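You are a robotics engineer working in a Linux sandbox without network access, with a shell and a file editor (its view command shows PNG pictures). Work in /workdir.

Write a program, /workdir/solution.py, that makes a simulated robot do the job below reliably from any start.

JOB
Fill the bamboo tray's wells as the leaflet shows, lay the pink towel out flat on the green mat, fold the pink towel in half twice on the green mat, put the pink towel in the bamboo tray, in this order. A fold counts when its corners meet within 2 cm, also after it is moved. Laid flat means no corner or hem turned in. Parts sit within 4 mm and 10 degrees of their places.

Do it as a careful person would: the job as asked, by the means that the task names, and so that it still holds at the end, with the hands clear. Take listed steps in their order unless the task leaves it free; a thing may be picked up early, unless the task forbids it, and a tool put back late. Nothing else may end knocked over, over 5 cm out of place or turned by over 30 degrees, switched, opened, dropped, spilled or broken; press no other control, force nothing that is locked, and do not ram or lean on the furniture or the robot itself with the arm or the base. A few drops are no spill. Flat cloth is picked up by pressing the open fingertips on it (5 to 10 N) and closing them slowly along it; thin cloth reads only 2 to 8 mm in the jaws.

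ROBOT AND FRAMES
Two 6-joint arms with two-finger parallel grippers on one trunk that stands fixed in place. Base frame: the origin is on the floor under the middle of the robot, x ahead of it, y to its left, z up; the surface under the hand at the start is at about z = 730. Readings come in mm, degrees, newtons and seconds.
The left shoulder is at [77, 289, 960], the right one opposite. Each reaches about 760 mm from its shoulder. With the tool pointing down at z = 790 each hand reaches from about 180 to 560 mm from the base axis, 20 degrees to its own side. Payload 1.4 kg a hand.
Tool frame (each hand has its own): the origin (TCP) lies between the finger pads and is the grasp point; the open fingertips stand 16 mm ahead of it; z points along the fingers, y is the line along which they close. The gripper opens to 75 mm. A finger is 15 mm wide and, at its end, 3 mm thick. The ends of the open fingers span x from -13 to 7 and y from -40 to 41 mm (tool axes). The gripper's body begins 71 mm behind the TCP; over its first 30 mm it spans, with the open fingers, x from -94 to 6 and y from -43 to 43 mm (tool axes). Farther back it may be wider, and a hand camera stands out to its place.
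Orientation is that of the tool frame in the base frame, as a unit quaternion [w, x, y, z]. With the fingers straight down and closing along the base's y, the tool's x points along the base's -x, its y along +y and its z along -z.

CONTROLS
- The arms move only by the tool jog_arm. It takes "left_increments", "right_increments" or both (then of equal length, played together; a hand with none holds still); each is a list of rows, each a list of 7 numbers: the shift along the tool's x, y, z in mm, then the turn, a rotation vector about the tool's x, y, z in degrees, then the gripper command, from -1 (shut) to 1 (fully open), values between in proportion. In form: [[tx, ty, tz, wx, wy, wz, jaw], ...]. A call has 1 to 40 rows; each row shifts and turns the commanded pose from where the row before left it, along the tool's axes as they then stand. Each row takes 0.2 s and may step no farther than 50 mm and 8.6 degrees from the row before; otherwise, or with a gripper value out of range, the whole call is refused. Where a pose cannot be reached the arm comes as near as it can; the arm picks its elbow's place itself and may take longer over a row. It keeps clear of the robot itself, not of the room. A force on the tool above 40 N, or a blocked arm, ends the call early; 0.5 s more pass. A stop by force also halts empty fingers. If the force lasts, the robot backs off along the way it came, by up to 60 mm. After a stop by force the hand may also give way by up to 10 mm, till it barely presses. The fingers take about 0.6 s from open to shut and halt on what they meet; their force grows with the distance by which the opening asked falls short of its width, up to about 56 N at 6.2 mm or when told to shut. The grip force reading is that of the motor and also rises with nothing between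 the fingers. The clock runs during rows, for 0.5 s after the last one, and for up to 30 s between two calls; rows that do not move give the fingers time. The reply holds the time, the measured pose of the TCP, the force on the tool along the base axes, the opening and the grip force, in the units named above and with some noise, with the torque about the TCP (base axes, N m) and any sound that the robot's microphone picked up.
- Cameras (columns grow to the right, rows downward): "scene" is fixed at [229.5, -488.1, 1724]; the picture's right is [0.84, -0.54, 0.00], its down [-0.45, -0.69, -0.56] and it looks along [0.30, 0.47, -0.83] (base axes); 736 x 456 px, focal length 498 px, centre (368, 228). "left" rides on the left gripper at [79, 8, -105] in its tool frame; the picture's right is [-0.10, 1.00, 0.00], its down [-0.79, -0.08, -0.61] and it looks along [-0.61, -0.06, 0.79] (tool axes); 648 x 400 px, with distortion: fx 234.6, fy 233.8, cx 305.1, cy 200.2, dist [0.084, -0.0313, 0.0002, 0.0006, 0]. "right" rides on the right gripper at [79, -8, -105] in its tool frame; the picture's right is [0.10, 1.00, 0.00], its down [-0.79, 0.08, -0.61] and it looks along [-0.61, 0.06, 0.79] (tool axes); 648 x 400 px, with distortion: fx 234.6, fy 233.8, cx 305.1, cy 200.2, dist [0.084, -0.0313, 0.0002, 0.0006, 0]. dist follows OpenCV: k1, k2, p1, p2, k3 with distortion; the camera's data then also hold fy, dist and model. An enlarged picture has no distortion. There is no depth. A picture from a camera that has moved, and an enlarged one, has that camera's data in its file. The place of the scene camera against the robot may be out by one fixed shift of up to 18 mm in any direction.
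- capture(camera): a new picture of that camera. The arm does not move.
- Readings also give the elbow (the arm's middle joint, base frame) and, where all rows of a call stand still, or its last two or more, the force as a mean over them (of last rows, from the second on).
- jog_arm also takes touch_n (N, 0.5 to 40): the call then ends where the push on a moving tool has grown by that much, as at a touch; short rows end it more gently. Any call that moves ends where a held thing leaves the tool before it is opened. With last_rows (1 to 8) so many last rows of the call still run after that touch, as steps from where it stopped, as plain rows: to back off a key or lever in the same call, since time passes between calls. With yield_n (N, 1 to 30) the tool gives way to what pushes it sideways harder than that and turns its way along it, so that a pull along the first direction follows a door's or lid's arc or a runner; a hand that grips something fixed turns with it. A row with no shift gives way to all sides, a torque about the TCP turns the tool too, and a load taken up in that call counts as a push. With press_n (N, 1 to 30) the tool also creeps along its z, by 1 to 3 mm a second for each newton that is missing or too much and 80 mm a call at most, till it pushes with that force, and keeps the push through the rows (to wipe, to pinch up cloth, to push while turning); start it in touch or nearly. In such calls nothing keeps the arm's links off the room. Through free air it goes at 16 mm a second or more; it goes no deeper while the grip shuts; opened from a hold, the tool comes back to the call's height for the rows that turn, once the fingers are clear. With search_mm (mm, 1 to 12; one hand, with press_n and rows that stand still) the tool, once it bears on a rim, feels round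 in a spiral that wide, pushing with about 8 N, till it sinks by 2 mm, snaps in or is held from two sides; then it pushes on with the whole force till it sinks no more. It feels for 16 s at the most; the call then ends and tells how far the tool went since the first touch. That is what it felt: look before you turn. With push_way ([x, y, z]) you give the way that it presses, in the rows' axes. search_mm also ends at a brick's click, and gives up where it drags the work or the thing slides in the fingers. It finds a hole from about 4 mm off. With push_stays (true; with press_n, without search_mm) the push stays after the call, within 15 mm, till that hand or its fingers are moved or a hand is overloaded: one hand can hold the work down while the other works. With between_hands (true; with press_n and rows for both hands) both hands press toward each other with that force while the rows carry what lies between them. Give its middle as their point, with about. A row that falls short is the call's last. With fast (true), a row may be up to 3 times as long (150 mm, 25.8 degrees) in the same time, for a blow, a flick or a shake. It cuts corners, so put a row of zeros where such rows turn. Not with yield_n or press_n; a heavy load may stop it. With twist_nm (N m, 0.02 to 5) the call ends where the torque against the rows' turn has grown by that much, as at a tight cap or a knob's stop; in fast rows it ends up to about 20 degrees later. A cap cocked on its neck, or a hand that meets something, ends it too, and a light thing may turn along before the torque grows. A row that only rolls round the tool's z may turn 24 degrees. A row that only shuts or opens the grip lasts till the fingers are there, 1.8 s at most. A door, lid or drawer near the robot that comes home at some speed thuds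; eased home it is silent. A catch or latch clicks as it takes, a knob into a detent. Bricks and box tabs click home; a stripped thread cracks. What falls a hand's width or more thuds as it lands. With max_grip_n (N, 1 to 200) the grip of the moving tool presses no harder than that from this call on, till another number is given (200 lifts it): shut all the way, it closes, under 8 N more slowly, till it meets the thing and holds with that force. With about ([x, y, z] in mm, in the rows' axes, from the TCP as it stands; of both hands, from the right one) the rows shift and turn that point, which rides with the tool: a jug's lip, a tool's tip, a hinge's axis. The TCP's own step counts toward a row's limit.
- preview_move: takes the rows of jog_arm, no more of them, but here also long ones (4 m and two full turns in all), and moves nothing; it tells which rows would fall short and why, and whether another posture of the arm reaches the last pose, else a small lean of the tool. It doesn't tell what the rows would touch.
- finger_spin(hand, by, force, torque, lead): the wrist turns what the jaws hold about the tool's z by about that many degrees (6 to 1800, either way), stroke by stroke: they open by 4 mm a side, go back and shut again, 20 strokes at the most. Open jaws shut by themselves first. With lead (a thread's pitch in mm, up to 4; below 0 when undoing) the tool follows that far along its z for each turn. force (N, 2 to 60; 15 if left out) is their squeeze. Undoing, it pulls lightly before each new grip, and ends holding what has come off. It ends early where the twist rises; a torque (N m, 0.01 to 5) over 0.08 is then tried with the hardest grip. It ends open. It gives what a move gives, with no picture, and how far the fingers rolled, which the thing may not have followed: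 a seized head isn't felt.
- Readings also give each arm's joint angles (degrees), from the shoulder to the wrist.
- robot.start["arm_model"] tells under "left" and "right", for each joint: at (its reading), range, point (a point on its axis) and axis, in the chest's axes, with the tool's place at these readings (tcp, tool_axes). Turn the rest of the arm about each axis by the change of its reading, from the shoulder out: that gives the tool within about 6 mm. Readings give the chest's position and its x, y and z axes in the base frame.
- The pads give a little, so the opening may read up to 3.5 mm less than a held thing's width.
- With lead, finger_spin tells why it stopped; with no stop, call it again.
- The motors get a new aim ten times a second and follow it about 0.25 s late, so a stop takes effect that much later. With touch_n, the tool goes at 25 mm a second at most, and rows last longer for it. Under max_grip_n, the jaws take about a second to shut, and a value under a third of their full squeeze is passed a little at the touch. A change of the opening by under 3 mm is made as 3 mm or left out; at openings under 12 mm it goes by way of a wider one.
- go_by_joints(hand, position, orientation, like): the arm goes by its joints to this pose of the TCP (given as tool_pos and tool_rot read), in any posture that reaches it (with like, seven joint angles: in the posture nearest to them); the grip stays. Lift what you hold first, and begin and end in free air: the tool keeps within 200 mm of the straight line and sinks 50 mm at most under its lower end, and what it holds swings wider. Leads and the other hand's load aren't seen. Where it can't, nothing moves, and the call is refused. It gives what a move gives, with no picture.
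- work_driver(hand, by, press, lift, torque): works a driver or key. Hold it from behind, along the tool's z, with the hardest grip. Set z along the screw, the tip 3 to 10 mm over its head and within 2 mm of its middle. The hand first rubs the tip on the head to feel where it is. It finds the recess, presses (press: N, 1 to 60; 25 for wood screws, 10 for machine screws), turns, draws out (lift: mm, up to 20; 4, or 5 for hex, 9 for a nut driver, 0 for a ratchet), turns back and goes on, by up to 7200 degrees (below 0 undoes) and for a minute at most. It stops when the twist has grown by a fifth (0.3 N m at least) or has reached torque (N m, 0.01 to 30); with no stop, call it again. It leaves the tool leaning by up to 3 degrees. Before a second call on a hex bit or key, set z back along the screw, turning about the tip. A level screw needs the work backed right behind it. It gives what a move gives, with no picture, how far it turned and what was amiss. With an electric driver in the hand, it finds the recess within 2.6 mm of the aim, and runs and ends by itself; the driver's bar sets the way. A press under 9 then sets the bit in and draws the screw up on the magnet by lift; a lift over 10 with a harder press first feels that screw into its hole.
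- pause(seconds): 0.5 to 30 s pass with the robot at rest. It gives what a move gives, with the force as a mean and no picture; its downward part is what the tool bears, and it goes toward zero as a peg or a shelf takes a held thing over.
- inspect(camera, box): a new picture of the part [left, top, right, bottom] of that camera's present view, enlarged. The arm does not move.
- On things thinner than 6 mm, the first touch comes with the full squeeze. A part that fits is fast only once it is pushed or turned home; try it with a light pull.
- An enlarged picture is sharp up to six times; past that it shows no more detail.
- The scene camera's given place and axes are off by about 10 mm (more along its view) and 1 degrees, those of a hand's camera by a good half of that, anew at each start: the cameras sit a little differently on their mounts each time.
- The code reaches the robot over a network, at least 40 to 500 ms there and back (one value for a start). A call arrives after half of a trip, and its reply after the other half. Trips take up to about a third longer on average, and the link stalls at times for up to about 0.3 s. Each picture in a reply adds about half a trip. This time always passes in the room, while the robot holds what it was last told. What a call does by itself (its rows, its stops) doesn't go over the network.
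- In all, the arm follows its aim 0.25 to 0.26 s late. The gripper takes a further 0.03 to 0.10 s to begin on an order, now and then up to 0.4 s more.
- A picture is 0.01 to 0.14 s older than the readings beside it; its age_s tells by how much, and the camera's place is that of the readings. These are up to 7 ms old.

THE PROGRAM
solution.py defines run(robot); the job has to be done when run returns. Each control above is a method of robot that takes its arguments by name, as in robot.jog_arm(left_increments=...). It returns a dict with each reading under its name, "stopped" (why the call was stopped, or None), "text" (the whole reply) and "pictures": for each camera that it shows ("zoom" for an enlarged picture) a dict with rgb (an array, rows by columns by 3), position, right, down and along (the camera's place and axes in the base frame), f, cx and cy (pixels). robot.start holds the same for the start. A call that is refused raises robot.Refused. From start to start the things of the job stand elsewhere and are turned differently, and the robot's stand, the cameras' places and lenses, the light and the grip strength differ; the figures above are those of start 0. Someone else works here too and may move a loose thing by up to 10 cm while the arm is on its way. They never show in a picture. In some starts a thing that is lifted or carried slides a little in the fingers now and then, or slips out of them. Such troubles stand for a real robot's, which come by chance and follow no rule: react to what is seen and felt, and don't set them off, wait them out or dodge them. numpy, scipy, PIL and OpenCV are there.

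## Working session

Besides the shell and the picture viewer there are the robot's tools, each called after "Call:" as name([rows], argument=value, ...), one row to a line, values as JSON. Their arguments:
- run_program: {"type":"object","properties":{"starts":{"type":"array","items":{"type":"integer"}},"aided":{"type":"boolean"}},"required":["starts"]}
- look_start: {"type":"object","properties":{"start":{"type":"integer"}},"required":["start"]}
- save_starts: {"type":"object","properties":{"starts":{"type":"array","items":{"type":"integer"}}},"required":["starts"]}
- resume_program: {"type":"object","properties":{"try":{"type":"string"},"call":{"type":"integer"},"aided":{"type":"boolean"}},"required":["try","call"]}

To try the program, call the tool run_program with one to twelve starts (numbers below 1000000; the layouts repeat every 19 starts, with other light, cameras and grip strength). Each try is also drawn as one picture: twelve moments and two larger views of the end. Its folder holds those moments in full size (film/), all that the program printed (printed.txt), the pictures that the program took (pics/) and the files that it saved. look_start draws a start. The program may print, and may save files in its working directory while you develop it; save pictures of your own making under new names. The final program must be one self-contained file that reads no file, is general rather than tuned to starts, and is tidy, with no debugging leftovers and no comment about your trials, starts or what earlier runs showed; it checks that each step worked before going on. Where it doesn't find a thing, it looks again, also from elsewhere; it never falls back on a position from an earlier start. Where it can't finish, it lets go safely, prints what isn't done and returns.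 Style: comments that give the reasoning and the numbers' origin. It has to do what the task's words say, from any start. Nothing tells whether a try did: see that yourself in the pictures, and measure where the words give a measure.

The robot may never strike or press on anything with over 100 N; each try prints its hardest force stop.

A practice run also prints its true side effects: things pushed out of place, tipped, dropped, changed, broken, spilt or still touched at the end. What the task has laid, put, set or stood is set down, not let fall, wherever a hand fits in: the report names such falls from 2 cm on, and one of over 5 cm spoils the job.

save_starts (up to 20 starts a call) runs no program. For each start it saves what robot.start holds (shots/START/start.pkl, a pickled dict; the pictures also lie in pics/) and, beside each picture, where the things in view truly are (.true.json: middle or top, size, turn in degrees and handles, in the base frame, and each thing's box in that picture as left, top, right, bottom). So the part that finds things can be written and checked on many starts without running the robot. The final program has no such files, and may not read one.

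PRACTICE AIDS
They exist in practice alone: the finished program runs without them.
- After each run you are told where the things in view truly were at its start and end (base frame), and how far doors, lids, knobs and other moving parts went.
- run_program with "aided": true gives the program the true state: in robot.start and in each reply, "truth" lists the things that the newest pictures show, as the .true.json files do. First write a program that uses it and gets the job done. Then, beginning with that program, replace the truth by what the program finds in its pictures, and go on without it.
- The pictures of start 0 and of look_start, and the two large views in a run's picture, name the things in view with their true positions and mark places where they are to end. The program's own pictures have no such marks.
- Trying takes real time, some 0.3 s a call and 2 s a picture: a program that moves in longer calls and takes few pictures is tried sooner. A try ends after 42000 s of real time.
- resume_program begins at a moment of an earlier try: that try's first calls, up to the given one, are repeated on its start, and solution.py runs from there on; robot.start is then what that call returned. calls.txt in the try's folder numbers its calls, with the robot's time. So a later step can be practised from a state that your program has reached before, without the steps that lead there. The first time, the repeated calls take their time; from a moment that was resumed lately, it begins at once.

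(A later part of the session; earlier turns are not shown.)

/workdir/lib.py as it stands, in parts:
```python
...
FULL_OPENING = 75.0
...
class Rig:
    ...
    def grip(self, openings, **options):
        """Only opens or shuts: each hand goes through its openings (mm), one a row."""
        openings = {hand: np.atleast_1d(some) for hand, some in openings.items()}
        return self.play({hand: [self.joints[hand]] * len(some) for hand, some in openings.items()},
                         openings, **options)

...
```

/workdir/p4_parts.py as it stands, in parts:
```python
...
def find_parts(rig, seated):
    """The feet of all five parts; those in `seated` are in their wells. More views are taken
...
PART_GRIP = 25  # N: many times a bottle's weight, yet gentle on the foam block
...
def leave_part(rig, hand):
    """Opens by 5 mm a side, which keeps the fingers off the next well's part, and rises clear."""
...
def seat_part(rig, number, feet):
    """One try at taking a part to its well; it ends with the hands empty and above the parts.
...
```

```bash
cd /workdir && cat p4_parts.py
```

```text
# ---------------------------------------------------------------------------------------------
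# Seeing the parts. They are known by their bodies' colours, since glare can bleach their tops.
# ---------------------------------------------------------------------------------------------

def is_milky(rgb):
    red, blue, light = chroma(rgb)
    return ramp(red, -0.12, -0.05) * ramp(abs(blue + 0.08), 0.26, 0.16) * ramp(
        red, 0.28, 0.2) * ramp(light, 45, 70)


def is_red(rgb):
    red, blue, _ = chroma(rgb)
    return ramp(red, 0.6, 0.85) * ramp(blue, -0.55, -0.35)


def is_blue(rgb):
    red, blue, light = chroma(rgb)
    return ramp(red, 0.0, -0.1) * ramp(blue, 0.12, 0.22) * ramp(light, 30, 50)


def is_yellow(rgb):
    red, blue, _ = chroma(rgb)
    return ramp(red, 0.58, 0.45) * ramp(blue, -0.8, -1.05)


def is_purple(rgb):
    red, blue, light = chroma(rgb)
    return (ramp(red, -0.02, 0.05) * ramp(blue, 0.1, 0.17) * ramp(blue - 0.45 * red, 0.02, 0.08)
            * ramp(light, 30, 50))


# In the leaflet's order, which is also that of the wells. `levels` are (height above the foot,
# radius) of slices that have the part's colour, and `width` is what the jaws read on it.
Part = collections.namedtuple("Part", "name colour levels width square")
PARTS = (Part("base coat", is_milky, ((74, 5), (58, 5), (43, 7)), 15.5, False),
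         Part("colour coat", is_red, ((23, 11),), 15.5, False),
         Part("gloss coat", is_blue, ((25, 11),), 15.5, False),
         Part("nail oil", is_yellow, ((16, 11),), 15.5, False),
         Part("sanding block", is_purple, ((66, 11), (10, 11)), 24.5, True))
PART_HEIGHT, BLOCK_HALF = 74.5, 12.5


def ground_at(tray, point):
    """The height of what a part would stand on here: the mat, the tray's floor or a well's."""
    u, v, _ = from_base(tray, point)
    if abs(u) > TRAY_HALF[0] or abs(v) > TRAY_HALF[1]:
        return MAT_Z
    return WELL_FLOOR_Z if v > RACK_FROM_V else TRAY_FLOOR_Z


def spot_part(calibration, pictures, part, around, radius):
    """Roughly where the part's foot is, within `radius` of a place, and how well that fits, up to
    1: its colour in all of its slices, and not in a ring around the first of them."""
    plan = Plan(around[:2] - radius - 30, around[:2] + radius + 30, 2)
    offsets = np.hypot(*np.mgrid[-12:13, -12:13]) * plan.cell

    def mean_in(shape, layer):
        return cv2.filter2D(np.float32(layer), -1, np.float32(shape / shape.sum()))

    total, views = 0, 0
    for picture in pictures:
        slices = [(plan.view(picture, TRAY_FLOOR_Z + height), offsets <= size)
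                  for height, size in part.levels]
        seen = np.min([mean_in(disc, view.max(-1) > 0) for view, disc in slices], 0)
        seen *= length(plan.xy - picture.place[:2]) < 1.3 * (picture.place[2] - MAT_Z)
        score = np.min([mean_in(disc, part.colour(view)) for view, disc in slices], 0)
        if part.colour is is_milky:
            # Glaring wood is milky too, but has no spot that outshines three quarters of what is
            # 12 mm around it. The nail oil's white cap has one, over a yellow body.
            shine = mean_in(offsets <= 4, np.log(slices[0][0][..., 2] + 6))
            beside = [np.roll(shine, np.int32(6.5 * toward(a)[:2]), (0, 1)) for a in range(0, 360, 45)]
            score *= ramp(shine - np.sort(beside, 0)[5], 0.05, 0.6)
            score -= 3 * mean_in(offsets <= 13, is_yellow(plan.view(picture, TRAY_FLOOR_Z + 16)))
        else:
            score -= mean_in(abs(offsets - 20) < 2, part.colour(slices[0][0]))
        total, views = total + seen * score, views + seen
    u, v, _ = from_base(calibration.mat, plan.points(0)).transpose(2, 0, 1)
    score = (total / (views + 0.2) * in_box(u, v, MAT_HALF[0] - 20, MAT_HALF[1] - 20)
             * (length(plan.xy - around[:2]) <= radius))
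    cell = np.unravel_index(score.argmax(), score.shape)
    foot = at_height(plan.xy[cell], 0)
    return at_height(foot, ground_at(calibration.tray, foot)), score[cell]


def fit_top(picture, part, guess, reach, yaws=(0,)):
    """The middle and turn of a part's top in an enlarged picture, within `reach` of a guess at the
    right height, and its outline's contrast. The outline goes where the colour steps across every
    piece of it; the root of each step is taken so that no single strong edge can win."""
    away = bearing(guess - picture.place)
    best = (guess, yaws[0], 0.0)
    for step, span in ((0.8, reach), (0.15, 0.9)):
        plan = Plan(best[0][:2] - span - 24, best[0][:2] + span + 24, step / 2)
        view = cv2.GaussianBlur(plan.view(picture, guess[2]), (0, 0), max(0.25 / plan.cell, 1.2))
        view = np.log(view + 25)  # steps count alike in light and in shadow
        shifts = np.arange(-span, span + 0.01, step)
        middles = best[0][:2] + np.stack(np.meshgrid(shifts, shifts), -1).reshape(-1, 1, 2)
        best = (*best[:2], -1.0)
        for yaw, radius in itertools.product(yaws, [BLOCK_HALF] if part.square
                                             else np.arange(5.6, 8.3, max(step / 2, 0.2))):
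            if part.square:
                out = np.repeat([toward(yaw + 90 * k) for k in range(4)], 10, 0)
                rim = radius * out + np.cross(Z, out) * np.tile(np.linspace(-10, 10, 10), 4)[:, None]
            else:  # on the near side the cap's lower end would pass for its top
                out = np.array([toward(away + a) for a in np.linspace(-125, 125, 40)])
                rim = radius * out
            cells = [((middles + (rim + side * step * out)[:, :2] - plan.low) / plan.cell)
                     .astype(np.float32) for side in (0.75, -0.75)]
            outer, inner = (cv2.remap(view, c[..., 1], c[..., 0], cv2.INTER_LINEAR) for c in cells)
            score = np.sqrt(length((outer - inner).reshape(-1, 8, 5, 3).mean(2))).mean(1)
            if score.max() > best[2]:
                best = (at_height(middles[score.argmax(), 0], guess[2]), yaw, score.max())
        if step > 0.5:
            contrast = best[2]
            yaws = best[1] + np.arange(-3, 3.1, 0.5) if part.square else yaws
    return best[0], best[1], contrast


def well_of(calibration, number):
    return to_base(calibration.tray, (WELL_U[number], WELL_V, WELL_FLOOR_Z))


def shows_tray(picture):
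    return picture.fitted[1:].sum() >= 25


def view_tray(rig, earlier=()):
    """A picture of the tray from above. If the tray isn't where it was, it is found anew."""
    calibration = rig.calibration
    for _ in range(3):
        corners = to_base(calibration.tray, [(u, v, PARTS_TOP) for u in (-110, 0, 110)
                                             for v in (-150, 0, 165)])
        pictures = [look_over(rig, corners, earlier)]
        if shows_tray(pictures[0]):
            return pictures[0]
        pictures.append(look_over(rig, corners, [*earlier, *pictures]))
        refit_tray(rig, pictures)
    raise Trouble("the tray cannot be made out")


def find_parts(rig, seated):
    """The feet of all five parts; those in `seated` are in their wells. More views are taken
    until every other one has been seen."""
    calibration, pictures = rig.calibration, []
    for _ in range(4):
        pictures.append(view_tray(rig, pictures))
        spots = [(well_of(calibration, number), 1) if number in seated
                 else spot_part(calibration, pictures, part, at_height(calibration.tray, 0), 260)
                 for number, part in enumerate(PARTS)]
        spots = dev_spots(rig, spots)  # DEV
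        if min(score for _, score in spots) > (0.3 if len(pictures) == 1 else 0.2):
            feet = [foot for foot, _ in spots]
            rig.standing = [(*from_base(calibration.tray, foot)[:2], 18, 18) for foot in feet]
            return feet
    raise Trouble("not all of the parts can be seen standing")


# ---------------------------------------------------------------------------------------------
# Filling the wells
# ---------------------------------------------------------------------------------------------

# The point between the pads that goes on a part's axis, 7 mm under its top: the fingertips then
# end 7 mm above a bottle's shoulder.
PADS, HOLD_HEIGHT = vec(-3, 0, 0), PART_HEIGHT - 7
PART_GRIP = 25  # N: many times a bottle's weight, yet gentle on the foam block
# Outer corners of a finger (x, thickness, z in tool axes), which widens like a wedge from its end.
FINGER_POINTS = np.array([(x, thick, z) for z, back, thick in ((16, -13, 3), (0, -28, 8), (-20, -46, 14))
                          for x in (back, back / 2, 7)], float)


def part_pose(foot, axes):
    return foot + HOLD_HEIGHT * Z - axes @ PADS, axes


def finger_gap(pose, opening, feet):
    """The least distance between the fingers and the upper halves of the parts with these feet."""
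    finger = FINGER_POINTS + Y * opening / 2
    points = pose[0] + np.vstack([finger, finger * (1, -1, 1)]) @ pose[1].T
    gaps = [np.maximum(length((points - foot)[:, :2]) - radius, points[:, 2] - foot[2] - PART_HEIGHT)
            for foot, radius in feet]
    return min(gap.min() for gap in gaps)


def plan_grasp(rig, number, feet, yaw):
    """The hand, its axes at the part, and its turn on the way to the well. The part stays upright,
    so one pitch has to reach both places; and it is turned no more than it must be."""
    part, foot, well = PARTS[number], feet[number], well_of(rig.calibration, number)
    others = [(feet[k], 17 if PARTS[k].square else 9) for k in range(len(PARTS)) if k != number]
    square_up = wrap(rig.calibration.tray[2] - yaw, 90) if part.square else 0
    options = []
    for hand in HANDS:
        radial = bearing(well - ARM_BASE[hand])
        for heading, pitch, spin in itertools.product(
                yaw + np.arange(0, 360, 90 if part.square else 15), range(-20, 41, 5),
                (0, 90, -90) if part.square else (0, 40, -40)):
            cost = (abs(pitch - 5) + abs(wrap(heading - radial)) / 6 + 2 * abs(spin)
                    + length(well - ARM_BASE[hand]) / 10)
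            options.append((cost, hand, heading, pitch, spin + square_up))
    for _, hand, heading, pitch, spin in sorted(options):
        axes = attitude(heading, pitch)
        ends = [(foot, axes, part.width + 26), (well, turn(Z * spin) @ axes, part.width + 11)]
        if all(rig.room(hand, *part_pose(point + up * Z, held)) > 2
               and finger_gap(part_pose(point, held), opening, others) > 1.5
               for point, held, opening in ends for up in (0, 55)):
            return hand, axes, spin
    raise Trouble(f"no hand can take the {part.name} to its well")


def way_to_well(tray, start, number, others):
    """Places for a carried part's foot up to the front of its well. It goes round the others
    12 mm above the tray's floor, so that a slip would be no fall, and over them only if it must."""
    gate = to_base(tray, (WELL_U[number], WELL_V - 48, 0))
    others = np.array(others) * (1, 1, 0)
    nodes = np.vstack([start * (1, 1, 0), gate] + [circle(foot, 48, 8)[:, 0] for foot in others])
    legs = nodes[None] - nodes[:, None]
    costs = length(legs) + 1e-3
    for foot in others:
        along = np.clip(((foot - nodes[:, None]) * legs).sum(-1) / costs**2, 0, 1)
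        costs[length(nodes[:, None] + along[..., None] * legs - foot) < 41] = np.inf
    _, before = csgraph.dijkstra(costs, indices=1, return_predecessors=True)
    if before[0] < 0:
        return [at_height(point, PARTS_TOP + 8) for point in (start, to_base(tray, (WELL_U[number], WELL_V, 0)))]
    node, way = 0, [nodes[0]]
    while node != 1:
        way += [*np.linspace(nodes[node], nodes[before[node]], 2 + int(costs[node, before[node]] / 15))[1:]]
        node = before[node]
    u, v, _ = from_base(tray, way).T
    from_walls = np.min([TRAY_HALF[0] - abs(u), v + TRAY_HALF[1], RACK_FROM_V - v], 0)
    return [at_height(point, RACK_Z + 12 - 20 * ramp(gap, 26, 46)) for point, gap in zip(way, from_walls)]


def sight_part(rig, hand, part, foot):
    """Looks at a part close before the open hand, and gives its foot and its turn; None if it or
    the tray has been moved away, or if it doesn't stand upright."""
    picture = rig.look(hand)
    rough, score = spot_part(rig.calibration, [picture], part, foot, 30)
    note("sight", part.name, rough - foot, score, picture.fitted)  # DEV
    rough, score = dev_spots(rig, [(rough, score)], PARTS.index(part))[0]  # DEV
    if score < 0.15 or not shows_tray(picture):
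        return None
    top = rough + PART_HEIGHT * Z
    close = rig.close_up(picture, circle(top, 30, 8)[:, 0], 0)
    top, yaw, contrast = fit_top(close, part, top, 12, rig.calibration.tray[2]
                                 + np.arange(-45, 45, 5 if part.square else 90))
    note("top", top - rough, yaw, contrast)  # DEV
    return (top - PART_HEIGHT * Z, yaw) if contrast > 0.4 else None


def press_down(rig, hand, force, openings, **options):
    """Lets the hand creep straight down till it presses with that force, a row for each opening."""
    down = [round(float(k), 3) for k in -rig.pose(hand)[1][2]]
    return rig.grip({hand: openings}, press_n=force, push_way=down, **options)


class Held:
    """A part that a hand has just gripped where it stood; the pads have centred and squared it."""

    def __init__(self, rig, hand, part, foot):
        self.rig, self.hand, self.part = rig, hand, part
        place, axes = rig.pose(hand)
        self.foot_in_tool = (foot - place) @ axes * (1, 0, 1)
        self.heading = bearing(axes[:, 1]) - 90
        self.pitch = math.degrees(math.atan2(-axes[2, 0], -axes[2, 2]))

    def foot(self):
        place, axes = self.rig.pose(self.hand)
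        return place + axes @ self.foot_in_tool

    def pose(self, foot, heading):
        axes = attitude(heading, self.pitch)
        return foot - axes @ self.foot_in_tool, axes

    def is_there(self):
        return abs(self.rig.width[self.hand] - self.part.width) < 3


def take_part(rig, number, feet):
    """Grips a part by its top. Gives it as Held, with the heading that it needs at its well; None
    if it was not where it had been seen."""
    part, calibration = PARTS[number], rig.calibration
    yaw = calibration.tray[2]
    for _ in range(3):
        planned, planned_yaw = feet[number], yaw
        hand, axes, spin = plan_grasp(rig, number, feet, yaw)
        note("plan", part.name, hand, bearing(-axes[:, 0]), math.degrees(math.asin(-axes[2, 0])), spin)  # DEV
        rig.travel({hand: part_pose(planned + 50 * Z, axes), other(hand): rest_pose(other(hand))},
                   {hand: part.width + 26}, rest=2)
        seen = sight_part(rig, hand, part, planned)
        if seen is None:
            return None
        feet[number], yaw = seen[0], seen[1] if part.square else yaw
        if length(feet[number] - planned) < 10 and abs(yaw - planned_yaw) < 8:
            break
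    else:
        return None
    axes, in_tray = turn(Z * (yaw - planned_yaw)) @ axes, from_base(calibration.tray, feet[number])
    if not rig.move({hand: [part_pose(feet[number] + up * Z, axes) for up in (32, 0)]}, 70, rest=1):
        return None
    # A finger that met the cap first would tip the bottle, so the hand is centred once more.
    picture = rig.look(hand)
    feet[number] = to_base(calibration.tray, in_tray)
    note("centre", picture.fitted, (rig.pose(hand)[0] - part_pose(feet[number], axes)[0]) @ axes)  # DEV
    rig.settle({hand: part_pose(feet[number], axes)}, within=1.5, tries=2)
    rig.grip({hand: [part.width + 8, 0]}, rest=1, max_grip_n=PART_GRIP)
    held = Held(rig, hand, part, feet[number])
    dev_held(rig, held, "gripped", look=True)  # DEV
    return (held, held.heading + spin) if held.is_there() else None


def sink_part(rig, held, number, heading):
    """Lowers the held part into its well, aiming by pictures of the wells around it. True once it
    is in."""
    hand, calibration = held.hand, rig.calibration

    def above(height):
        square = heading + wrap(calibration.tray[2] - heading, 90) * held.part.square
        return held.pose(at_height(well_of(calibration, number), RACK_Z + height), square)

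    def depth():
        return RACK_Z - held.foot()[2]

    for _ in range(2):
        rig.move({hand: [above(13)]}, 80, rest=2)
        if not shows_tray(rig.look(hand)) or not held.is_there():
            return False
        dev_held(rig, held, "hover", number, look=True)  # DEV
        # Coming down in steps takes out what friction has left, on the side where it will stay.
        for height in (8, 5, 2.5, -4):
            rig.move({hand: [above(height)]}, 30, rest=1)
            if height == 5:
                rig.look(hand)
            dev_held(rig, held, f"over {height}", number)  # DEV
        press_down(rig, hand, 3, [0] * 8)
        dev_held(rig, held, "pressed", number)  # DEV
        if depth() < 9 and held.is_there():
            press_down(rig, hand, 8, [0] * 4, search_mm=4)
            dev_held(rig, held, "searched", number, look=True)  # DEV
        if depth() >= 9:
            return True
        rig.shift({hand: 12 * Z}, 40)
    return False


def leave_part(rig, hand):
    """Opens by 5 mm a side, which keeps the fingers off the next well's part, and rises clear."""
    rig.grip({hand: min(rig.width[hand] + 11, FULL_OPENING)}, rest=1)
    place, axes = rig.pose(hand)
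    above = at_height(place, max(place[2], PARTS_TOP + 42))
    rig.move({hand: [(above, axes)]}, 100)
    rig.grip({hand: 55}, rest=1)


def seat_part(rig, number, feet):
    """One try at taking a part to its well; it ends with the hands empty and above the parts.
    True if the part is then seen standing in its well."""
    taken = take_part(rig, number, feet)
    sunk = False
    if taken is not None:
        held, heading = taken
        start, hand = feet[number], held.hand
        way = way_to_well(rig.calibration.tray, start, number, feet[:number] + feet[number + 1:])
        poses = [held.pose(*stage) for stage in zip(way, np.linspace(held.heading, heading, len(way)))]
        rig.move({hand: poses[:1]}, 50)
        if held.is_there():
            rig.move({hand: poses}, 110)
        sunk = held.is_there() and sink_part(rig, held, number, heading)
        if not sunk and held.is_there():  # back to where it stood, to be gripped afresh
            rig.move({hand: poses[::-1] + [held.pose(start + 8 * Z, held.heading)]}, 80)
            press_down(rig, hand, 3, [0] * 8)
    for low in [hand for hand in HANDS if rig.pose(hand)[0][2] < PARTS_TOP + 35]:
        leave_part(rig, low)
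    if not sunk:
        return False
    rig.calibration.empty_wells.discard(number)
    picture = rig.look(hand)
    top = well_of(rig.calibration, number) + PART_HEIGHT * Z
    seen, _, contrast = fit_top(rig.close_up(picture, circle(top, 25, 8)[:, 0], 0), PARTS[number],
                                top, 6, [rig.calibration.tray[2]])
    note("seated?", seen - top, contrast)  # DEV
    return contrast > 0.4 and length(seen - top) < 3.5


def fill_wells(rig):
    seated = set()
    for number, part in enumerate(PARTS):
        for _ in range(5):
            if seat_part(rig, number, find_parts(rig, seated)):
                seated.add(number)
                break
            rig.calibration.empty_wells.add(number)
        else:
            raise Trouble(f"the {part.name} does not go into its well")
```

```bash
cd /workdir && cat p5_towel.py exp_flat1.py exphead.py devhead.py build.py exp.py lg
```

```text
# ---------------------------------------------------------------------------------------------
# Seeing the towel
# ---------------------------------------------------------------------------------------------

TOWEL_LONG, TOWEL_SHORT = 418.0, 276.0  # measured on the towel lying flat
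CLOTH_Z = 735.0  # the top of one layer


class Cloth:
    """The towel's footprint: what some picture shows pink and none shows bare, so that several
    views carve away what a heap's height adds to each."""

    def __init__(self, pictures, mat, z=CLOTH_Z):
        plan = Plan(mat[:2] - (350, 490), mat[:2] + (350, 490), 2)
        points = plan.points(z)
        u, v, _ = from_base(mat, points).transpose(2, 0, 1)
        on_mat = in_box(u, v, MAT_HALF[0] - 15, MAT_HALF[1] - 15) > 0
        pink, bare, glare, seen = np.zeros((4, *u.shape), bool)
        for picture in pictures:
            view = picture.colours(points)
            blown = (view[..., 0] > 240) & (view[..., 2] >= view[..., 1]) & on_mat
            pale = ndimage.binary_erosion((is_pale(view) > 0.7) & (is_pink(view) < 0.1) & ~blown,
                                          iterations=2)  # blurred edges are pale too, but thin
            pink |= is_pink(view) > 0.3
            bare |= (is_mat(view) > 0.6) | pale
            glare |= blown
            seen |= view.max(-1) > 8
        mask = ndimage.binary_opening((pink | glare) & ~bare, np.ones((3, 3)))
        labels, count = ndimage.label(mask)
        self.area, self.whole, self.tips = 0.0, False, []
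        if not count:
            return
        mask = labels == 1 + np.argmax(ndimage.sum(pink, labels, range(1, count + 1)))
        mask = ndimage.binary_fill_holes(ndimage.binary_closing(mask, np.ones((3, 3))))
        around = ndimage.binary_dilation(mask, iterations=3) & ~mask
        contour = max(cv2.findContours(np.uint8(mask), cv2.RETR_EXTERNAL, cv2.CHAIN_APPROX_NONE)[0],
                      key=len)[:, 0]
        self.area = mask.sum() * plan.cell**2
        self.whole = (around & ~seen).sum() < 12
        self.plan, self.mask, self.points = plan, mask, points[mask]
        self.outline = evenly(points[contour[:, 1], contour[:, 0]], 2.0)
        self.tips = self._find_tips()

    def covers(self, points):
        cells = np.round((np.asarray(points)[..., :2] - self.plan.low) / self.plan.cell).astype(int)
        return self.mask[tuple(np.moveaxis(np.clip(cells, 0, np.array(self.mask.shape) - 1), -1, 0))]

    def _find_tips(self):
        """Where the outline comes to a point, judged over 30 mm to either side."""
        line = self.outline
        before, after = (unit(np.roll(line, k, 0) - line) for k in (15, -15))
        inward = unit(before + after)
        angle = np.degrees(np.arccos(np.clip((before * after).sum(1), -1, 1)))
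        angle[~self.covers(line + 8 * inward)] = 180
        sharpest = (angle == ndimage.minimum_filter1d(angle, 21, mode="wrap")) & (angle < 140)
        tips = []
        for k in np.flatnonzero(sharpest):
            # A corner that lies out has two straight hems, 80 mm long at least, at a right angle.
            hems = [line.take(k + way * np.arange(5, 41), 0, mode="wrap") for way in (-1, 1)]
            sides = [unit(hem[-1] - hem[0]) for hem in hems]
            bow = max(abs(np.cross(hem - hem[0], side)[:, 2]).max() for hem, side in zip(hems, sides))
            square = ramp(abs(sides[0] @ sides[1]), 0.4, 0.15) * ramp(bow, 8, 3)
            tips.append(Tip(line[k], inward[k], angle[k], sides, square))
        return tips


Tip = collections.namedtuple("Tip", "point inward angle sides square")


def long_hem(cloth):
    """The two tips most likely to be the ends of a long hem, the left one first: about as far
    apart as that hem is long, and best of all square corners whose sides point at each other."""
    def likelihood(pair):
        way = pair[0].point - pair[1].point
        score = -max(TOWEL_LONG - 5 - length(way), 2.5 * (length(way) - TOWEL_LONG - 10), 0)
        for tip in pair:
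            aligned = max(abs(side @ unit(way)) for side in tip.sides)
            score += 60 * tip.square * ramp(aligned, 0.85, 0.97) - max(tip.angle - 100, 0)
        return score

    return sorted(max(itertools.combinations(cloth.tips, 2), key=likelihood),
                  key=lambda tip: -tip.point[1])


def evenly(line, step):
    """A closed line, smoothed a little and with its points `step` apart."""
    line = ndimage.gaussian_filter1d(line, 1.0, axis=0, mode="wrap")
    line = np.vstack([line, line[:1]])
    along = np.r_[0, np.cumsum(length(np.diff(line, axis=0)))]
    return np.stack([np.interp(np.arange(0, along[-1], step), along, k) for k in line.T], 1)


def see_towel(rig, expected, views=2):
    """Looks at the towel where it is expected, from at least so many sides and until all of its
    outline has been seen. If it is not there, the whole mat is searched."""
    mat, pictures = rig.calibration.mat, []
    quarters = [to_base(mat, [(u - 60, v + dv, MAT_Z) for u in (-200, 0, 150) for dv in (-150, 150)])
                for v in (250, -250, 0)]
    for _ in range(6):
        pictures.append(look_over(rig, expected, pictures))
        cloth = Cloth(pictures, rig.calibration.mat)
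        if cloth.area > 0.08 * TOWEL_LONG * TOWEL_SHORT:
            expected = cloth.outline[::15]
            if cloth.whole and len(pictures) >= views:
                keep("cloth", pictures[-1], outline=cloth.outline, tips=[tuple(t) for t in cloth.tips], area=cloth.area)  # DEV
                return cloth
        elif quarters:
            expected = quarters.pop(0)
    raise Trouble("the towel cannot be seen whole")


# ---------------------------------------------------------------------------------------------
# Handling cloth. Places here are those of the point between the fingertips.
# ---------------------------------------------------------------------------------------------

TIP = vec(-3, 0, TIP_AHEAD)  # the middle of the fingers' ends, in tool axes
LEANS = sorted(np.arange(-40, 76, 2.5), key=abs)


def tip_pose(point, axes):
    return point - axes @ TIP, axes


def tip_of(rig, hand):
    place, axes = rig.pose(hand)
    return place + axes @ TIP


def within_reach(rig, hand, point, axes):
    """The pose with the fingertips at the point, leaned away from the shoulder or toward it no
    more than the arm needs; None if no lean will do."""
    for angle in LEANS:
        pose = tip_pose(point, leaning(axes, point - ARM_BASE[hand], angle))
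        if rig.room(hand, *pose) > 1:
            return pose
    return None


def carry(rig, paths, speed=150.0, **options):
    """Leads fingertips through (point, axes) waypoints. Cloth does not mind how the hand leans,
    so the axes give way wherever the arm could not follow otherwise."""
    keys = {hand: [(tip_of(rig, hand), rig.pose(hand)[1]), *path] for hand, path in paths.items()}
    legs = np.max([[length(b[0] - a[0]) for a, b in zip(path, path[1:])]
                   for path in keys.values()], 0)
    poses = {hand: [] for hand in paths}
    for hand, path in keys.items():
        for (a, a_axes), (b, b_axes), leg in zip(path, path[1:], legs):
            for part in np.linspace(0, 1, 2 + int(leg / 50))[1:]:
                pose = within_reach(rig, hand, a + part * (b - a),
                                    a_axes @ turn(part * turn_vector(a_axes.T @ b_axes)))
                if pose is None:
                    raise Trouble(f"the towel's way is out of the {hand} arm's reach")
                poses[hand].append(pose)
    return rig.move(poses, speed, **options)


def plan_pinch(rig, hand, point, heading, leeway, pitch=0.0):
    """The tool axes nearest to this heading and pitch with which the hand can pinch at the point,
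    and how far off they are. Both fingertips must bear alike, so the hand is never rolled."""
    options = [(abs(swing) * 0.6 + abs(tilt - pitch), swing, tilt)
               for swing in range(-int(leeway // 10) * 10, int(leeway) + 1, 10)
               for tilt in range(-30, 46, 5)]
    for cost, swing, tilt in sorted(options):
        axes = attitude(heading + swing, tilt)
        if all(rig.room(hand, *tip_pose(at_height(point, MAT_Z + up), axes)) > 1 for up in (5, 70)):
            return axes, cost
    return None, math.inf


def pinch(rig, hand, point, axes, opening=50.0, press=6.0):
    """Presses the open fingertips on the cloth at the point and closes them along it. True if
    there is cloth in the jaws."""
    rig.travel({hand: tip_pose(at_height(point, MAT_Z + 80), axes)}, {hand: opening}, rest=0)
    # A pitched finger's end reaches 10 mm to either side of its middle, so one edge is lower.
    edge = 10 * abs(axes[2, 0])
    above = tip_pose(at_height(point, MAT_Z + 16 + edge), axes)
    rig.move({hand: [above]}, 120)
    rig.settle({hand: above}, within=2.0, tries=1)
    down = [round(float(k), 3) for k in -axes[2]]
    for _ in range(4):
        before = tip_of(rig, hand)[2]
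        rig.grip({hand: [opening] * 5}, press_n=press, push_way=down)
        note("pressed", tip_of(rig, hand) - at_height(point, MAT_Z + edge))  # DEV
        if before - tip_of(rig, hand)[2] < 2 or tip_of(rig, hand)[2] < MAT_Z + edge + 1:
            break
    keep("touch", rig.snap(hand, (175, 90, 435, 250)))  # DEV
    rig.grip({hand: opening * vec(0.6, 0.3, 0)}, press_n=press, push_way=down)
    keep("shut", rig.snap(hand, (175, 90, 435, 250)))  # DEV
    note("pinched", tip_of(rig, hand) - at_height(point, MAT_Z + edge), rig.width[hand])  # DEV
    return rig.width[hand] > 1.0
def work_place(rig):
    c=rig.calibration
    tl=to_base(c.tray,[(a*100,b*165,0) for a in(-1,1) for b in(-1,1)])[:,1].max()
    return vec(max(c.mat[0]-275,255)+125,max(20,tl+240),0)
def tip_plan(rig,hand,tip,inset=20):
    p=tip.point+inset*tip.inward; h=bearing(tip.inward)
    a=plan_pinch(rig,hand,p,h,45,25); b=plan_pinch(rig,hand,p,h+180,45,0)
    return (p,)+(a if a[1]<=b[1] else b)
def let_go(rig,hands):
    rig.grip({h:50 for h in hands}); 
    rig.move({h:[(rig.pose(h)[0]-30*rig.pose(h)[1][:,2]+10*Z,rig.pose(h)[1]),within_reach(rig,h,at_height(tip_of(rig,h),850),rig.pose(h)[1])] for h in hands},150)
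def run(robot):
    rig=make_rig(robot)
    pics=survey(rig); W=work_place(rig); note('W',W)
    expected=Cloth(pics,rig.calibration.mat).outline[::15]
    for attempt in range(4):
        cloth=see_towel(rig,expected); tw('seen'); note('AREA',cloth.area,[(t.point[:2].round(),int(t.angle)) for t in cloth.tips if t.angle<115])
        if cloth.area>0.96e5: break
        L,R=long_hem(cloth); pl,pr=tip_plan(rig,'left',L),tip_plan(rig,'right',R); dirn=bearing(L.point-R.point)
        note('PAIR',L.point,R.point,dirn,pl[2],pr[2])
        if pl[2]+pr[2]>100 or abs(dirn-90)>65 or length(L.point-R.point)<320:
            hand='right' if pr[2]<40 else 'left'; p,axes,cost=tip_plan(rig,hand,R)
            rig.travel({other(hand):rest_pose(other(hand))})
            if not pinch(rig,hand,p,axes,60): let_go(rig,[hand]); continue
            a=attitude(bearing(W-ARM_BASE[hand]),15) if hand=='left' else attitude(70,15)
            carry(rig,{hand:[(at_height(p,790),axes),(to_base(W,(-90,-40,790)),a),(to_base(W,(-70,-160,790)),a),(to_base(W,(-70,-170,742)),a)]},150)
            tw('towed'); note('width',rig.width[hand]); let_go(rig,[hand]); expected=to_base(W,[(a,b,735) for a in(-80,0,170) for b in(-200,0,200)]); continue
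        rig.travel({'right':rest_pose('right')})
        ok=pinch(rig,'left',pl[0],pl[1],60)
        ok2=ok and pinch(rig,'right',pr[0],pr[1],60)
        if not ok2: let_go(rig,HANDS if ok else ['left']); continue
        d=length(pl[0]-pr[0]); a=attitude(0,20)
        carry(rig,{'left':[(at_height(pl[0],790),pl[1]),(to_base(W,(60,d/2,1000)),a)],'right':[(at_height(pr[0],790),pr[1]),(to_base(W,(60,-d/2,1000)),a)]},150,rest=1)
        shot(rig,'up',to_base(W,(60,0,880)),420)
        carry(rig,{'left':[(to_base(W,(60,215,1000)),a)],'right':[(to_base(W,(60,-215,1000)),a)]},25,touch_n=5)
        d=length(tip_of(rig,'left')-tip_of(rig,'right')); note('SPAN',d,rig.width); shot(rig,'taut',to_base(W,(60,0,880)),420)
        d-=8
        carry(rig,{h:[(to_base(W,(u,SIDE[h]*d/2,z)),attitude(0,pt)) for u,z,pt in((170,1010,20),(130,960,20),(-70,780,15),(-110,743,10))] for h in HANDS},130)
        shot(rig,'laid'); let_go(rig,HANDS)
        expected=to_base(W,[(a,b,735) for a in(-125,0,125) for b in(-200,0,200)])
def corners(): return truth('pink towel','own_corners')
def tw(tag):
    C=corners(); note('TOWEL',tag,C.round().astype(int).tolist(),truth('pink towel','lies_open'),'top',truth('pink towel','top_z'),'sides',[int(length(C[i]-C[(i+1)%4])) for i in range(4)],[int(length(C[i]-C[i+2])) for i in range(2)])
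def shot(rig,tag,P=None,rad=330):
    scene(rig,tag,corners().mean(0) if P is None else P,rad); tw(tag)
def gauge(rig): return at_height(rig.calibration.mat,0)-at_height(truth('green mat','top'),0)
def let_go(rig,hands,opening=30):
    rig.grip({h:opening for h in hands}); 
    rig.move({h:[(rig.pose(h)[0]-30*rig.pose(h)[1][:,2]+10*Z,rig.pose(h)[1]),within_reach(rig,h,at_height(tip_of(rig,h),850),rig.pose(h)[1])] for h in hands},150)
def own(rig,hand,tag): keep(tag,rig.snap(hand,(145,50,465,250)))
def qpinch(rig,hand,p,axes,opening,press=6,steps=5):
    above=tip_pose(at_height(p,750+10*abs(axes[2,0])),axes)
    if length(rig.pose(hand)[0]-above[0])>90 or length(turn_vector(rig.pose(hand)[1].T@axes))>20: rig.travel({hand:tip_pose(at_height(p,800),axes)},{hand:opening},rest=0)
    rig.move({hand:[above]},120,{hand:opening}); rig.settle({hand:above},1.5,2)
    down=[round(float(k),3) for k in -axes[2]]
    rig.grip({hand:[opening]*12},press_n=press,push_way=down); t0=tip_of(rig,hand)-at_height(p,730)
    os=opening*np.linspace(1,0,steps+1)[1:]
    while len(os) and not rig.grip({hand:os},press_n=press,push_way=down): os=os[1:][os[1:]<rig.width[hand]-2]
    note('PINCH',hand,t0,tip_of(rig,hand)-at_height(p,730),rig.width[hand]); return rig.width[hand]>1
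def rel(rig,hand,k): return (corners()[k]+gauge(rig)-tip_of(rig,hand))@rig.pose(hand)[1]
def scoop(rig,hand,hem,inward,heading,roll,opening,gap,push,end=0,press=6,steps=6,shut=0):
    """outer fingertip lands `gap` outside the hem, slides `push` inward before closing and `end` more while closing"""
    ax=leaning(attitude(heading),inward,roll); s=-np.sign(ax[:,1]@inward)
    def pose(point,o): return point-ax@vec(-3,s*(o/2+3),16),ax
    p=at_height(hem,730)-inward*(gap+3)
    rig.travel({hand:pose(p+70*Z,opening)},{hand:opening},rest=0); rig.move({hand:[pose(p+18*Z,opening)]},120); rig.settle({hand:pose(p+18*Z,opening)},1.5,2)
    down=[round(float(k),3) for k in -ax[2]]
    def tip(): P,A=rig.pose(hand); return P+A@vec(-3,s*(rig.width[hand]/2+3),16)
    rig.grip({hand:[opening]*12},press_n=press,push_way=down); t0=tip()
    if push:
        P=rig.pose(hand)[0]; rig.play({hand:[rig.joints_for(hand,P+inward*push*k,ax) for k in np.linspace(0,1,9)[1:]]},press_n=press,push_way=down); own(rig,hand,'pushed'); tw('pushed')
    t1=tip(); os=np.linspace(opening,shut,steps+1)[1:]; done=0
    while done<steps:
        q=[rig.joints_for(hand,*pose(t1+inward*end*(k+1)/steps,max(o,8))) for k,o in enumerate(os)][done:]
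        if rig.play({hand:q},{hand:os[done:]},press_n=press,push_way=down): break
        done=max(done+1,int((os>rig.width[hand]-1).sum()))
    if shut: rig.grip({hand:[shut/2,0]})
    note('SCOOP',hand,t0-p,t1-p,tip()-p,rig.width[hand])
def park(rig,h): rig.travel({h:mirrored(h,(330,300,1230),0,45,0)})
def err(tag):
    C=corners(); d=lambda i,j:int(round(length((C[i]-C[j])[:2])))
    note('ERR',tag,{f'{i}{j}':d(i,j) for i in range(4) for j in range(i) if d(i,j)<120})
def midfold(rig,h,p,way,half,opening,dest,lay,tag,press=9):
    ax,cost=min((plan_pinch(rig,h,p,bearing(way)+f,0) for f in(90,-90)),key=lambda a:a[1]+abs(wrap(bearing(-a[0][:,0])-20))/10 if a[0] is not None else 1e9)
    qpinch(rig,h,p,ax,opening,press,8); tw(tag+'pinched'); own(rig,h,tag+'own')
    carry(rig,{h:[(p+Z*half*.5,ax)]},80)
    tw_=wrap(bearing(lay)-bearing(way),180); a2=turn(Z*tw_)@ax
    def go(ks,sp,**k): return carry(rig,{h:[(dest+lay*a+Z*z,leaning(a2,-lay,l)) for a,z,l in ks]},sp,**k)
    carry(rig,{h:[(p+Z*(half+25),ax)]},80); go(((-half-110,half+25,0),),100,rest=3); shot(rig,tag+'hang',tip_of(rig,h)-half/2*Z,240); note(rig.width)
    go(((-half-90,half+2,0),(-half+20,half-35,5),(-.4*half,.45*half,15),(-30,40,25),(0,14,35)),110,rest=1); tw(tag+'down')
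    rig.grip({h:40}); rig.shift({h:-50*rig.pose(h)[1][:,2]+40*Z}); shot(rig,tag+'free',truth('pink towel'),180); err(tag)
def trace(rig,h,tag,lay,order=(1,2,3,0)):
    C=corners()+gauge(rig); t=tip_of(rig,h); s=np.cross(Z,lay); m=C[list(order[1:3])].mean(0)
    note('TR',tag,'tip',t.round().astype(int).tolist(),'back',int((t-m)@lay),*[(int(round(-(C[k]-m)@lay)),int(round((C[k]-m)@s)),int(C[k][2]-730)) for k in order],'w',rig.width[h])
NAMES=['base coat bottle','colour coat bottle','gloss coat bottle','nail oil bottle','sanding block']
USE_TRUTH=[False]
def in_tray(rig,name):
    """true place of a thing, carried over to the calibration's frame by way of the tray"""
    T=truth('bamboo tray'); tp=vec(T[0],T[1],float(truth('bamboo tray','yaw')))
    for t in _D['truth']:
        if t['name']=='bamboo tray' and 'centre' in t: tp[2]=t['yaw']
    return to_base(rig.calibration.tray,from_base(tp,truth(name)))
def dev_spots(rig,spots,first=0):
    if not _D['truth'] or any(truth(n) is None for n in NAMES): return spots
    tr=[in_tray(rig,n)-37*Z for n in NAMES[first:first+len(spots)]]
    note('SPOTERR',[((f-t)[:2].round().astype(int).tolist(),round(float(s),2)) for (f,s),t in zip(spots,tr)])
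    return [(at_height(t,ground_at(rig.calibration.tray,t)),1) for t in tr] if USE_TRUTH[0] else spots
def dev_held(rig,held,tag,number=None,look=False):
    f=held.foot(); s=''; t=''
    if number is not None: s=(f-well_of(rig.calibration,number))@turn(Z*rig.calibration.tray[2])
    if look and _D['truth']:
        keep('held',rig.snap(held.hand,(205,90,405,250))); n=NAMES[PARTS.index(held.part)]
        t=('true centre-model',(in_tray(rig,n)-37*Z-f)@rig.pose(held.hand)[1],'tilt',truth(n,'tilt'))
    note('HELD',tag,'w',rig.width[held.hand],held.foot_in_tool if tag=='gripped' else s,'F',rig.reply.get(held.hand+'_ft_force'),*t)
import pickle as _pk, time as _time, os as _os, traceback as _tb, copy as _copy
import numpy as _np
_np.set_printoptions(suppress=True, linewidth=200, precision=1)
_LOG=open('log.txt','w'); _KEPT=[]; _STATES={}; _D={'n':0,'t':0,'truth':None,'rig':None,'t0':_time.time()}
def note(*a):
    _LOG.write(f"#{_D['n']} {_D['t']:.0f}s "+' '.join(str(round(x,1)) if isinstance(x,float) else str(x) for x in a)+'\n'); _LOG.flush()
def keep(tag,picture,**extra):
    d={k:v for k,v in picture.__dict__.items() if k!='rgb'}
    d.update(extra); d.update(tag=tag,n=_D['n'],truth=_D['truth'],rgb=picture.rgb.round().astype('uint8'))
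    import cv2
    d['rgb']=cv2.imencode('.png',d['rgb'])[1]
    if _D['rig'] is not None: d['state']=_D['rig'].calibration.state.copy()
    _KEPT.append(d)
def truth(name,key='centre'):
    for t in _D['truth'] or []:
        if t['name']==name and key in t: return _np.array(t[key])
class Proxy:
    def __init__(s,robot): s._r=robot; s.start=robot.start; s.Refused=robot.Refused; _D['truth']=robot.start.get('truth')
    def __getattr__(s,name):
        f=getattr(s._r,name)
        def call(**k):
            if _D['rig'] is not None:
                _STATES[_D['n']]=_copy.deepcopy({a:b for a,b in _D['rig'].__dict__.items() if a not in('robot','reply','calibration')}|{'cal':_D['rig'].calibration.__dict__})
            _D['n']+=1; r=f(**k); _D['t']=r.get('t',_D['t'])
            if r.get('truth'):
                old={(t['name'],'centre' in t):t for t in _D['truth'] or []}; old.update({(t['name'],'centre' in t):t for t in r['truth']}); _D['truth']=list(old.values())
            if name not in('capture','inspect'):
                extra=[l[:170] for l in r['text'].split('\n') if not l.startswith(('left_','right_','chest','t:','right joints','left joints'))]
                hs=[h for h in('left','right') if h+'_increments' in k]
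                note('  jog',len(k.get(hs[0]+'_increments')) if hs else name,{a:b for a,b in k.items() if 'incr' not in a} or '',*[f"{h[0]} {r[h+'_tool_pos']} F{r[h+'_ft_force']} w{r[h+'_width']} g{r[h+'_gripper_force']}" for h in hs],extra or '')
            return r
        return call
def scene(rig,tag='scene',P=None,rad=300):
    if P is None: d=rig.robot.capture(camera='scene')['pictures']['scene']; rig.scene0={k:v for k,v in d.items() if k!='rgb'}
    else:
        c=rig.scene0; dd=_np.array(P,float)-c['position']; z=dd@c['along']; u=c['cx']+c['f']*(dd@c['right'])/z; v=c['cy']+c['f']*(dd@c['down'])/z; r=c['f']*rad/z
        u=min(max(u,20),716); v=min(max(v,20),436)
        d=rig.robot.inspect(camera='scene',box=[int(x) for x in(max(0,u-r),max(0,v-r*.62),min(736,u+r),min(456,v+r*.62))])['pictures']['zoom']
    keep(tag,Picture(d))
def make_rig(robot,resume=None):
    robot=Proxy(robot)
    if resume is None:
        rig=Rig(robot); rig.scene0={k:v for k,v in robot.start['pictures']['scene'].items() if k!='rgb'}
    else:
        st=_pk.load(open(f'/workdir/runs/{resume[0]}/states.pkl','rb'))[resume[1]]
        rig=Rig.__new__(Rig); rig.calibration=Calibration.__new__(Calibration); rig.calibration.__dict__.update(st.pop('cal')); rig.__dict__.update(st); rig.robot=robot; _D['n']=resume[1]
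        rig._read(robot.start)
    _D['rig']=rig; return rig
def finish():
    if _D['rig'] is not None: _STATES[_D['n']]=_copy.deepcopy({a:b for a,b in _D['rig'].__dict__.items() if a not in('robot','reply','calibration')}|{'cal':_D['rig'].calibration.__dict__})
    note('real time',_time.time()-_D['t0']); _pk.dump(_KEPT,open('kept.pkl','wb')); _pk.dump(_STATES,open('states.pkl','wb'))
import sys,glob,re
mode=sys.argv[1] if len(sys.argv)>1 else 'dev'
parts=sorted(glob.glob('p[1-8]_*.py'))
body=''.join(open(p).read() for p in parts)
if mode=='final':
    src=open('p0_doc.py').read()+body+open('p9_run.py').read()
    src=''.join(l for l in src.splitlines(True) if not l.rstrip().endswith('# DEV'))
else:
    src=open('devhead.py').read()+body+open('exphead.py').read()+open('p9_run.py' if mode=='dev' else mode).read()
    src+='''
_run=run
def run(robot):
    try: _run(robot)
    except Exception as e: note(_tb.format_exc()); print('EXC',repr(e)[:200])
    finally: finish()
'''
open('solution.py','w').write(src); compile(src,'solution.py','exec')
open('lib.py','w').write('def note(*a):\n    if VERBOSE[0]: print(*a)\nVERBOSE=[0]\ndef keep(*a,**k): pass\n'+body)
def run(robot):
    rig=make_rig(robot)
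    survey(rig); fill_wells(rig); note('DONE')
    rig.travel({h:rest_pose(h) for h in HANDS})
#!/bin/bash
# lg run [pattern] : log without noise
f=$(ls -d /workdir/runs/*$1 | tail -1); grep -v -e ' observe ' -e ' fits ' $f/log.txt | grep -E "${2:-.}" | cut -c1-${3:-200}
```

```bash
cd /workdir && python - <<'E'
import re
s=open('p4_parts.py').read()
s=s.replace('''# radius) of slices that have the part's colour, and `width` is what the jaws read on it.
Part = collections.namedtuple("Part", "name colour levels width square")
PARTS = (Part("base coat", is_milky, ((74, 5), (58, 5), (43, 7)), 15.5, False),
         Part("colour coat", is_red, ((23, 11),), 15.5, False),
         Part("gloss coat", is_blue, ((25, 11),), 15.5, False),
         Part("nail oil", is_yellow, ((16, 11),), 15.5, False),
         Part("sanding block", is_purple, ((66, 11), (10, 11)), 24.5, True))''','''# radius) of slices that have the part's colour, and `width` is that of its top. A bottle is held
# with many times its weight; the block is foam and gets a gentler `grip`.
Part = collections.namedtuple("Part", "name colour levels width grip square")
PARTS = (Part("base coat", is_milky, ((74, 5), (58, 5), (43, 7)), 16, 25, False),
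         Part("colour coat", is_red, ((23, 11),), 16, 25, False),
         Part("gloss coat", is_blue, ((25, 11),), 16, 25, False),
         Part("nail oil", is_yellow, ((16, 11),), 16, 25, False),
         Part("sanding block", is_purple, ((66, 11), (10, 11)), 25, 10, True))''')
s=s.replace('''PART_GRIP = 25  # N: many times a bottle's weight, yet gentle on the foam block
''','')
s=s.replace("max_grip_n=PART_GRIP","max_grip_n=part.grip")
s=s.replace('''        return abs(self.rig.width[self.hand] - self.part.width) < 3''','''        give = 9 if self.part.square else 3.5  # foam reads thinner the harder it is held
        return -give < self.rig.width[self.hand] - self.part.width < 3''')
s=s.replace('''def leave_part(rig, hand):
    """Opens by 5 mm a side, which keeps the fingers off the next well's part, and rises clear."""
    rig.grip({hand: min(rig.width[hand] + 11, FULL_OPENING)}, rest=1)''','''def leave_part(rig, hand, part):
    """Opens by 5 mm a side, which keeps the fingers off the next well's part, and rises clear."""
    rig.grip({hand: max(rig.width[hand], part.width + 10)}, rest=1)''')
s=s.replace("leave_part(rig, low)","leave_part(rig, low, PARTS[number])")
s=s.replace('''def find_parts(rig, seated):
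    """The feet of all five parts; those in `seated` are in their wells. More views are taken
    until every other one has been seen."""''','''def find_parts(rig, seated, views):
    """The feet of all five parts; those in `seated` are in their wells. At least so many views
    are taken, and more until every other part has been seen."""''')
s=s.replace('''        if min(score for _, score in spots) > (0.3 if len(pictures) == 1 else 0.2):''','''        if len(pictures) >= views and min(s for _, s in spots) > (0.3 if len(pictures) == 1 else 0.2):''')
s=s.replace('''        for _ in range(5):
            if seat_part(rig, number, find_parts(rig, seated)):''','''        for attempt in range(5):
            # In a single view glare may pass for the white base coat, and parts may hide others.
            if seat_part(rig, number, find_parts(rig, seated, 1 if number and not attempt else 2)):''')
open('p4_parts.py','w').write(s)
E
python build.py exp.py && echo ok
```

```text
ok
```

Call:
run_program(starts=[15,6,28], aided=true)

```text
start 15: the program ran to its end; ended at 261 s after 194 calls; force stops 0; side effects: none; picture: runs/038_start15/film.png
truly, at the start (base frame, mm): base coat bottle middle [435.0, -405.0, 772.0], turned -90.0 degrees; colour coat bottle middle [370.0, -355.0, 772.0], turned -90.0 degrees; gloss coat bottle middle [305.0, -305.0, 772.0], turned -90.0 degrees; nail oil bottle middle [440.0, -305.0, 772.0], turned -90.0 degrees; sanding block middle [300.0, -403.0, 772.0], turned -90.0 degrees; pink towel middle [484.0, 207.0, 755.0], its own corners [[554.0, 289.0, 733.0], [438.0, 221.0, 733.0], [368.0, 155.0, 733.0], [628.0, 228.0, 733.0]], 26% lying open; green mat top [510.0, -35.0, 730.0], turned 90.0 degrees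; bamboo tray top [373.0, -355.0, 735.0], turned -90.0 degrees; bamboo tray middle [400.0, -355.0, 743.0], turned -90.0 degrees; swatch stick middle [474.0, -568.0, 748.0], turned 89.0 degrees; swatch stick middle [508.0, -568.0, 748.0], turned 90.0 degrees
truly, at the end (base frame, mm): base coat bottle middle [537.0, -277.0, 775.0], turned -90.0 degrees; colour coat bottle middle [537.0, -317.0, 775.0], turned -90.0 degrees; gloss coat bottle middle [537.0, -357.0, 775.0], turned -90.0 degrees; nail oil bottle middle [537.0, -397.0, 775.0], turned -90.0 degrees; sanding block middle [537.0, -434.0, 775.0], turned -90.0 degrees; pink towel middle [484.0, 207.0, 755.0], its own corners [[554.0, 289.0, 733.0], [438.0, 221.0, 733.0], [368.0, 155.0, 733.0], [628.0, 228.0, 733.0]], 26% lying open; green mat top [510.0, -35.0, 730.0], turned 90.0 degrees; bamboo tray top [374.0, -355.0, 735.0], turned -90.0 degrees; bamboo tray middle [400.0, -355.0, 743.0], turned -90.0 degrees; swatch stick middle [474.0, -568.0, 748.0], turned 89.0 degrees; swatch stick middle [508.0, -568.0, 748.0], turned 90.0 degrees; swatch stick middle [541.0, -568.0, 748.0], turned 91.0 degrees; stick rest middle [560.0, -570.0, 737.0], turned -90.0 degrees; swatch stick middle [579.0, -568.0, 748.0], turned 89.0 degrees

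start 6: the program ran to its end; ended at 192 s after 149 calls; force stops 0; side effects: none; picture: runs/038_start6/film.png
truly, at the start (base frame, mm): base coat bottle middle [535.0, -405.0, 772.0], turned -90.0 degrees; colour coat bottle middle [470.0, -355.0, 772.0], turned -90.0 degrees; gloss coat bottle middle [405.0, -305.0, 772.0], turned -90.0 degrees; nail oil bottle middle [540.0, -305.0, 772.0], turned -90.0 degrees; sanding block middle [400.0, -403.0, 772.0], turned -90.0 degrees; pink towel middle [584.0, 148.0, 753.0], its own corners [[656.0, 228.0, 733.0], [540.0, 166.0, 733.0], [472.0, 119.0, 733.0], [735.0, 155.0, 733.0]], 28% lying open; green mat top [610.0, -35.0, 730.0], turned 90.0 degrees; bamboo tray top [473.0, -355.0, 735.0], turned -90.0 degrees; bamboo tray middle [500.0, -355.0, 743.0], turned -90.0 degrees; swatch stick middle [574.0, -568.0, 748.0], turned 89.0 degrees; swatch stick middle [608.0, -568.0, 748.0], turned 90.0 degrees
truly, at the end (base frame, mm): base coat bottle middle [637.0, -277.0, 775.0], turned -90.0 degrees; colour coat bottle middle [636.0, -318.0, 775.0], turned -90.0 degrees; gloss coat bottle middle [636.0, -358.0, 775.0], turned -90.0 degrees; nail oil bottle middle [637.0, -397.0, 775.0], turned -91.0 degrees; sanding block middle [637.0, -435.0, 775.0], turned -90.0 degrees; pink towel middle [584.0, 148.0, 753.0], its own corners [[656.0, 228.0, 733.0], [540.0, 166.0, 733.0], [472.0, 119.0, 733.0], [735.0, 155.0, 733.0]], 28% lying open; green mat top [610.0, -35.0, 730.0], turned 90.0 degrees; bamboo tray top [474.0, -355.0, 735.0], turned -90.0 degrees; bamboo tray middle [500.0, -355.0, 743.0], turned -90.0 degrees; swatch stick middle [574.0, -568.0, 748.0], turned 89.0 degrees

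start 28: the program ran to its end; ended at 496 s after 268 calls; force stops 0; side effects: none; picture: runs/038_start28/film.png
truly, at the start (base frame, mm): base coat bottle middle [435.0, -355.0, 772.0], turned -90.0 degrees; colour coat bottle middle [370.0, -305.0, 772.0], turned -90.0 degrees; gloss coat bottle middle [305.0, -255.0, 772.0], turned -90.0 degrees; nail oil bottle middle [440.0, -255.0, 772.0], turned -90.0 degrees; sanding block middle [300.0, -353.0, 772.0], turned -90.0 degrees; pink towel middle [430.0, 200.0, 755.0], its own corners [[479.0, 296.0, 733.0], [383.0, 202.0, 733.0], [327.0, 128.0, 733.0], [563.0, 257.0, 733.0]], 27% lying open; green mat top [510.0, 15.0, 730.0], turned 90.0 degrees; bamboo tray top [373.0, -305.0, 735.0], turned -90.0 degrees; swatch stick middle [474.0, -518.0, 748.0], turned 89.0 degrees; swatch stick middle [508.0, -518.0, 748.0], turned 90.0 degrees; bamboo tray middle [400.0, -305.0, 743.0], turned -90.0 degrees; swatch stick middle [541.0, -518.0, 748.0], turned 91.0 degrees; stick rest middle [560.0, -520.0, 737.0], turned -90.0 degrees; swatch stick middle [579.0, -518.0, 748.0], turned 89.0 degrees; swatch stick middle [613.0, -518.0, 748.0], turned 90.0 degrees
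truly, at the end (base frame, mm): base coat bottle middle [538.0, -228.0, 775.0], turned -90.0 degrees; colour coat bottle middle [385.0, -303.0, 772.0], turned -82.0 degrees; gloss coat bottle middle [306.0, -255.0, 772.0], turned -90.0 degrees; nail oil bottle middle [441.0, -255.0, 772.0], turned -90.0 degrees; sanding block middle [301.0, -353.0, 772.0], turned -90.0 degrees; pink towel middle [430.0, 200.0, 755.0], its own corners [[479.0, 296.0, 733.0], [383.0, 202.0, 733.0], [327.0, 128.0, 733.0], [563.0, 257.0, 733.0]], 27% lying open; green mat top [510.0, 15.0, 730.0], turned 90.0 degrees; bamboo tray top [375.0, -305.0, 735.0], turned -90.0 degrees; bamboo tray middle [401.0, -305.0, 743.0], turned -90.0 degrees; swatch stick middle [474.0, -518.0, 748.0], turned 89.0 degrees; swatch stick middle [508.0, -518.0, 748.0], turned 90.0 degrees; swatch stick middle [541.0, -518.0, 748.0], turned 91.0 degrees; swatch stick middle [579.0, -518.0, 748.0], turned 89.0 degrees; stick rest middle [560.0, -520.0, 737.0], turned -90.0 degrees; swatch stick middle [613.0, -518.0, 748.0], turned 90.0 degrees; swatch stick middle [646.0, -518.0, 748.0], turned 91.0 degrees
EXC Trouble('the colour coat does not go into its well')
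```

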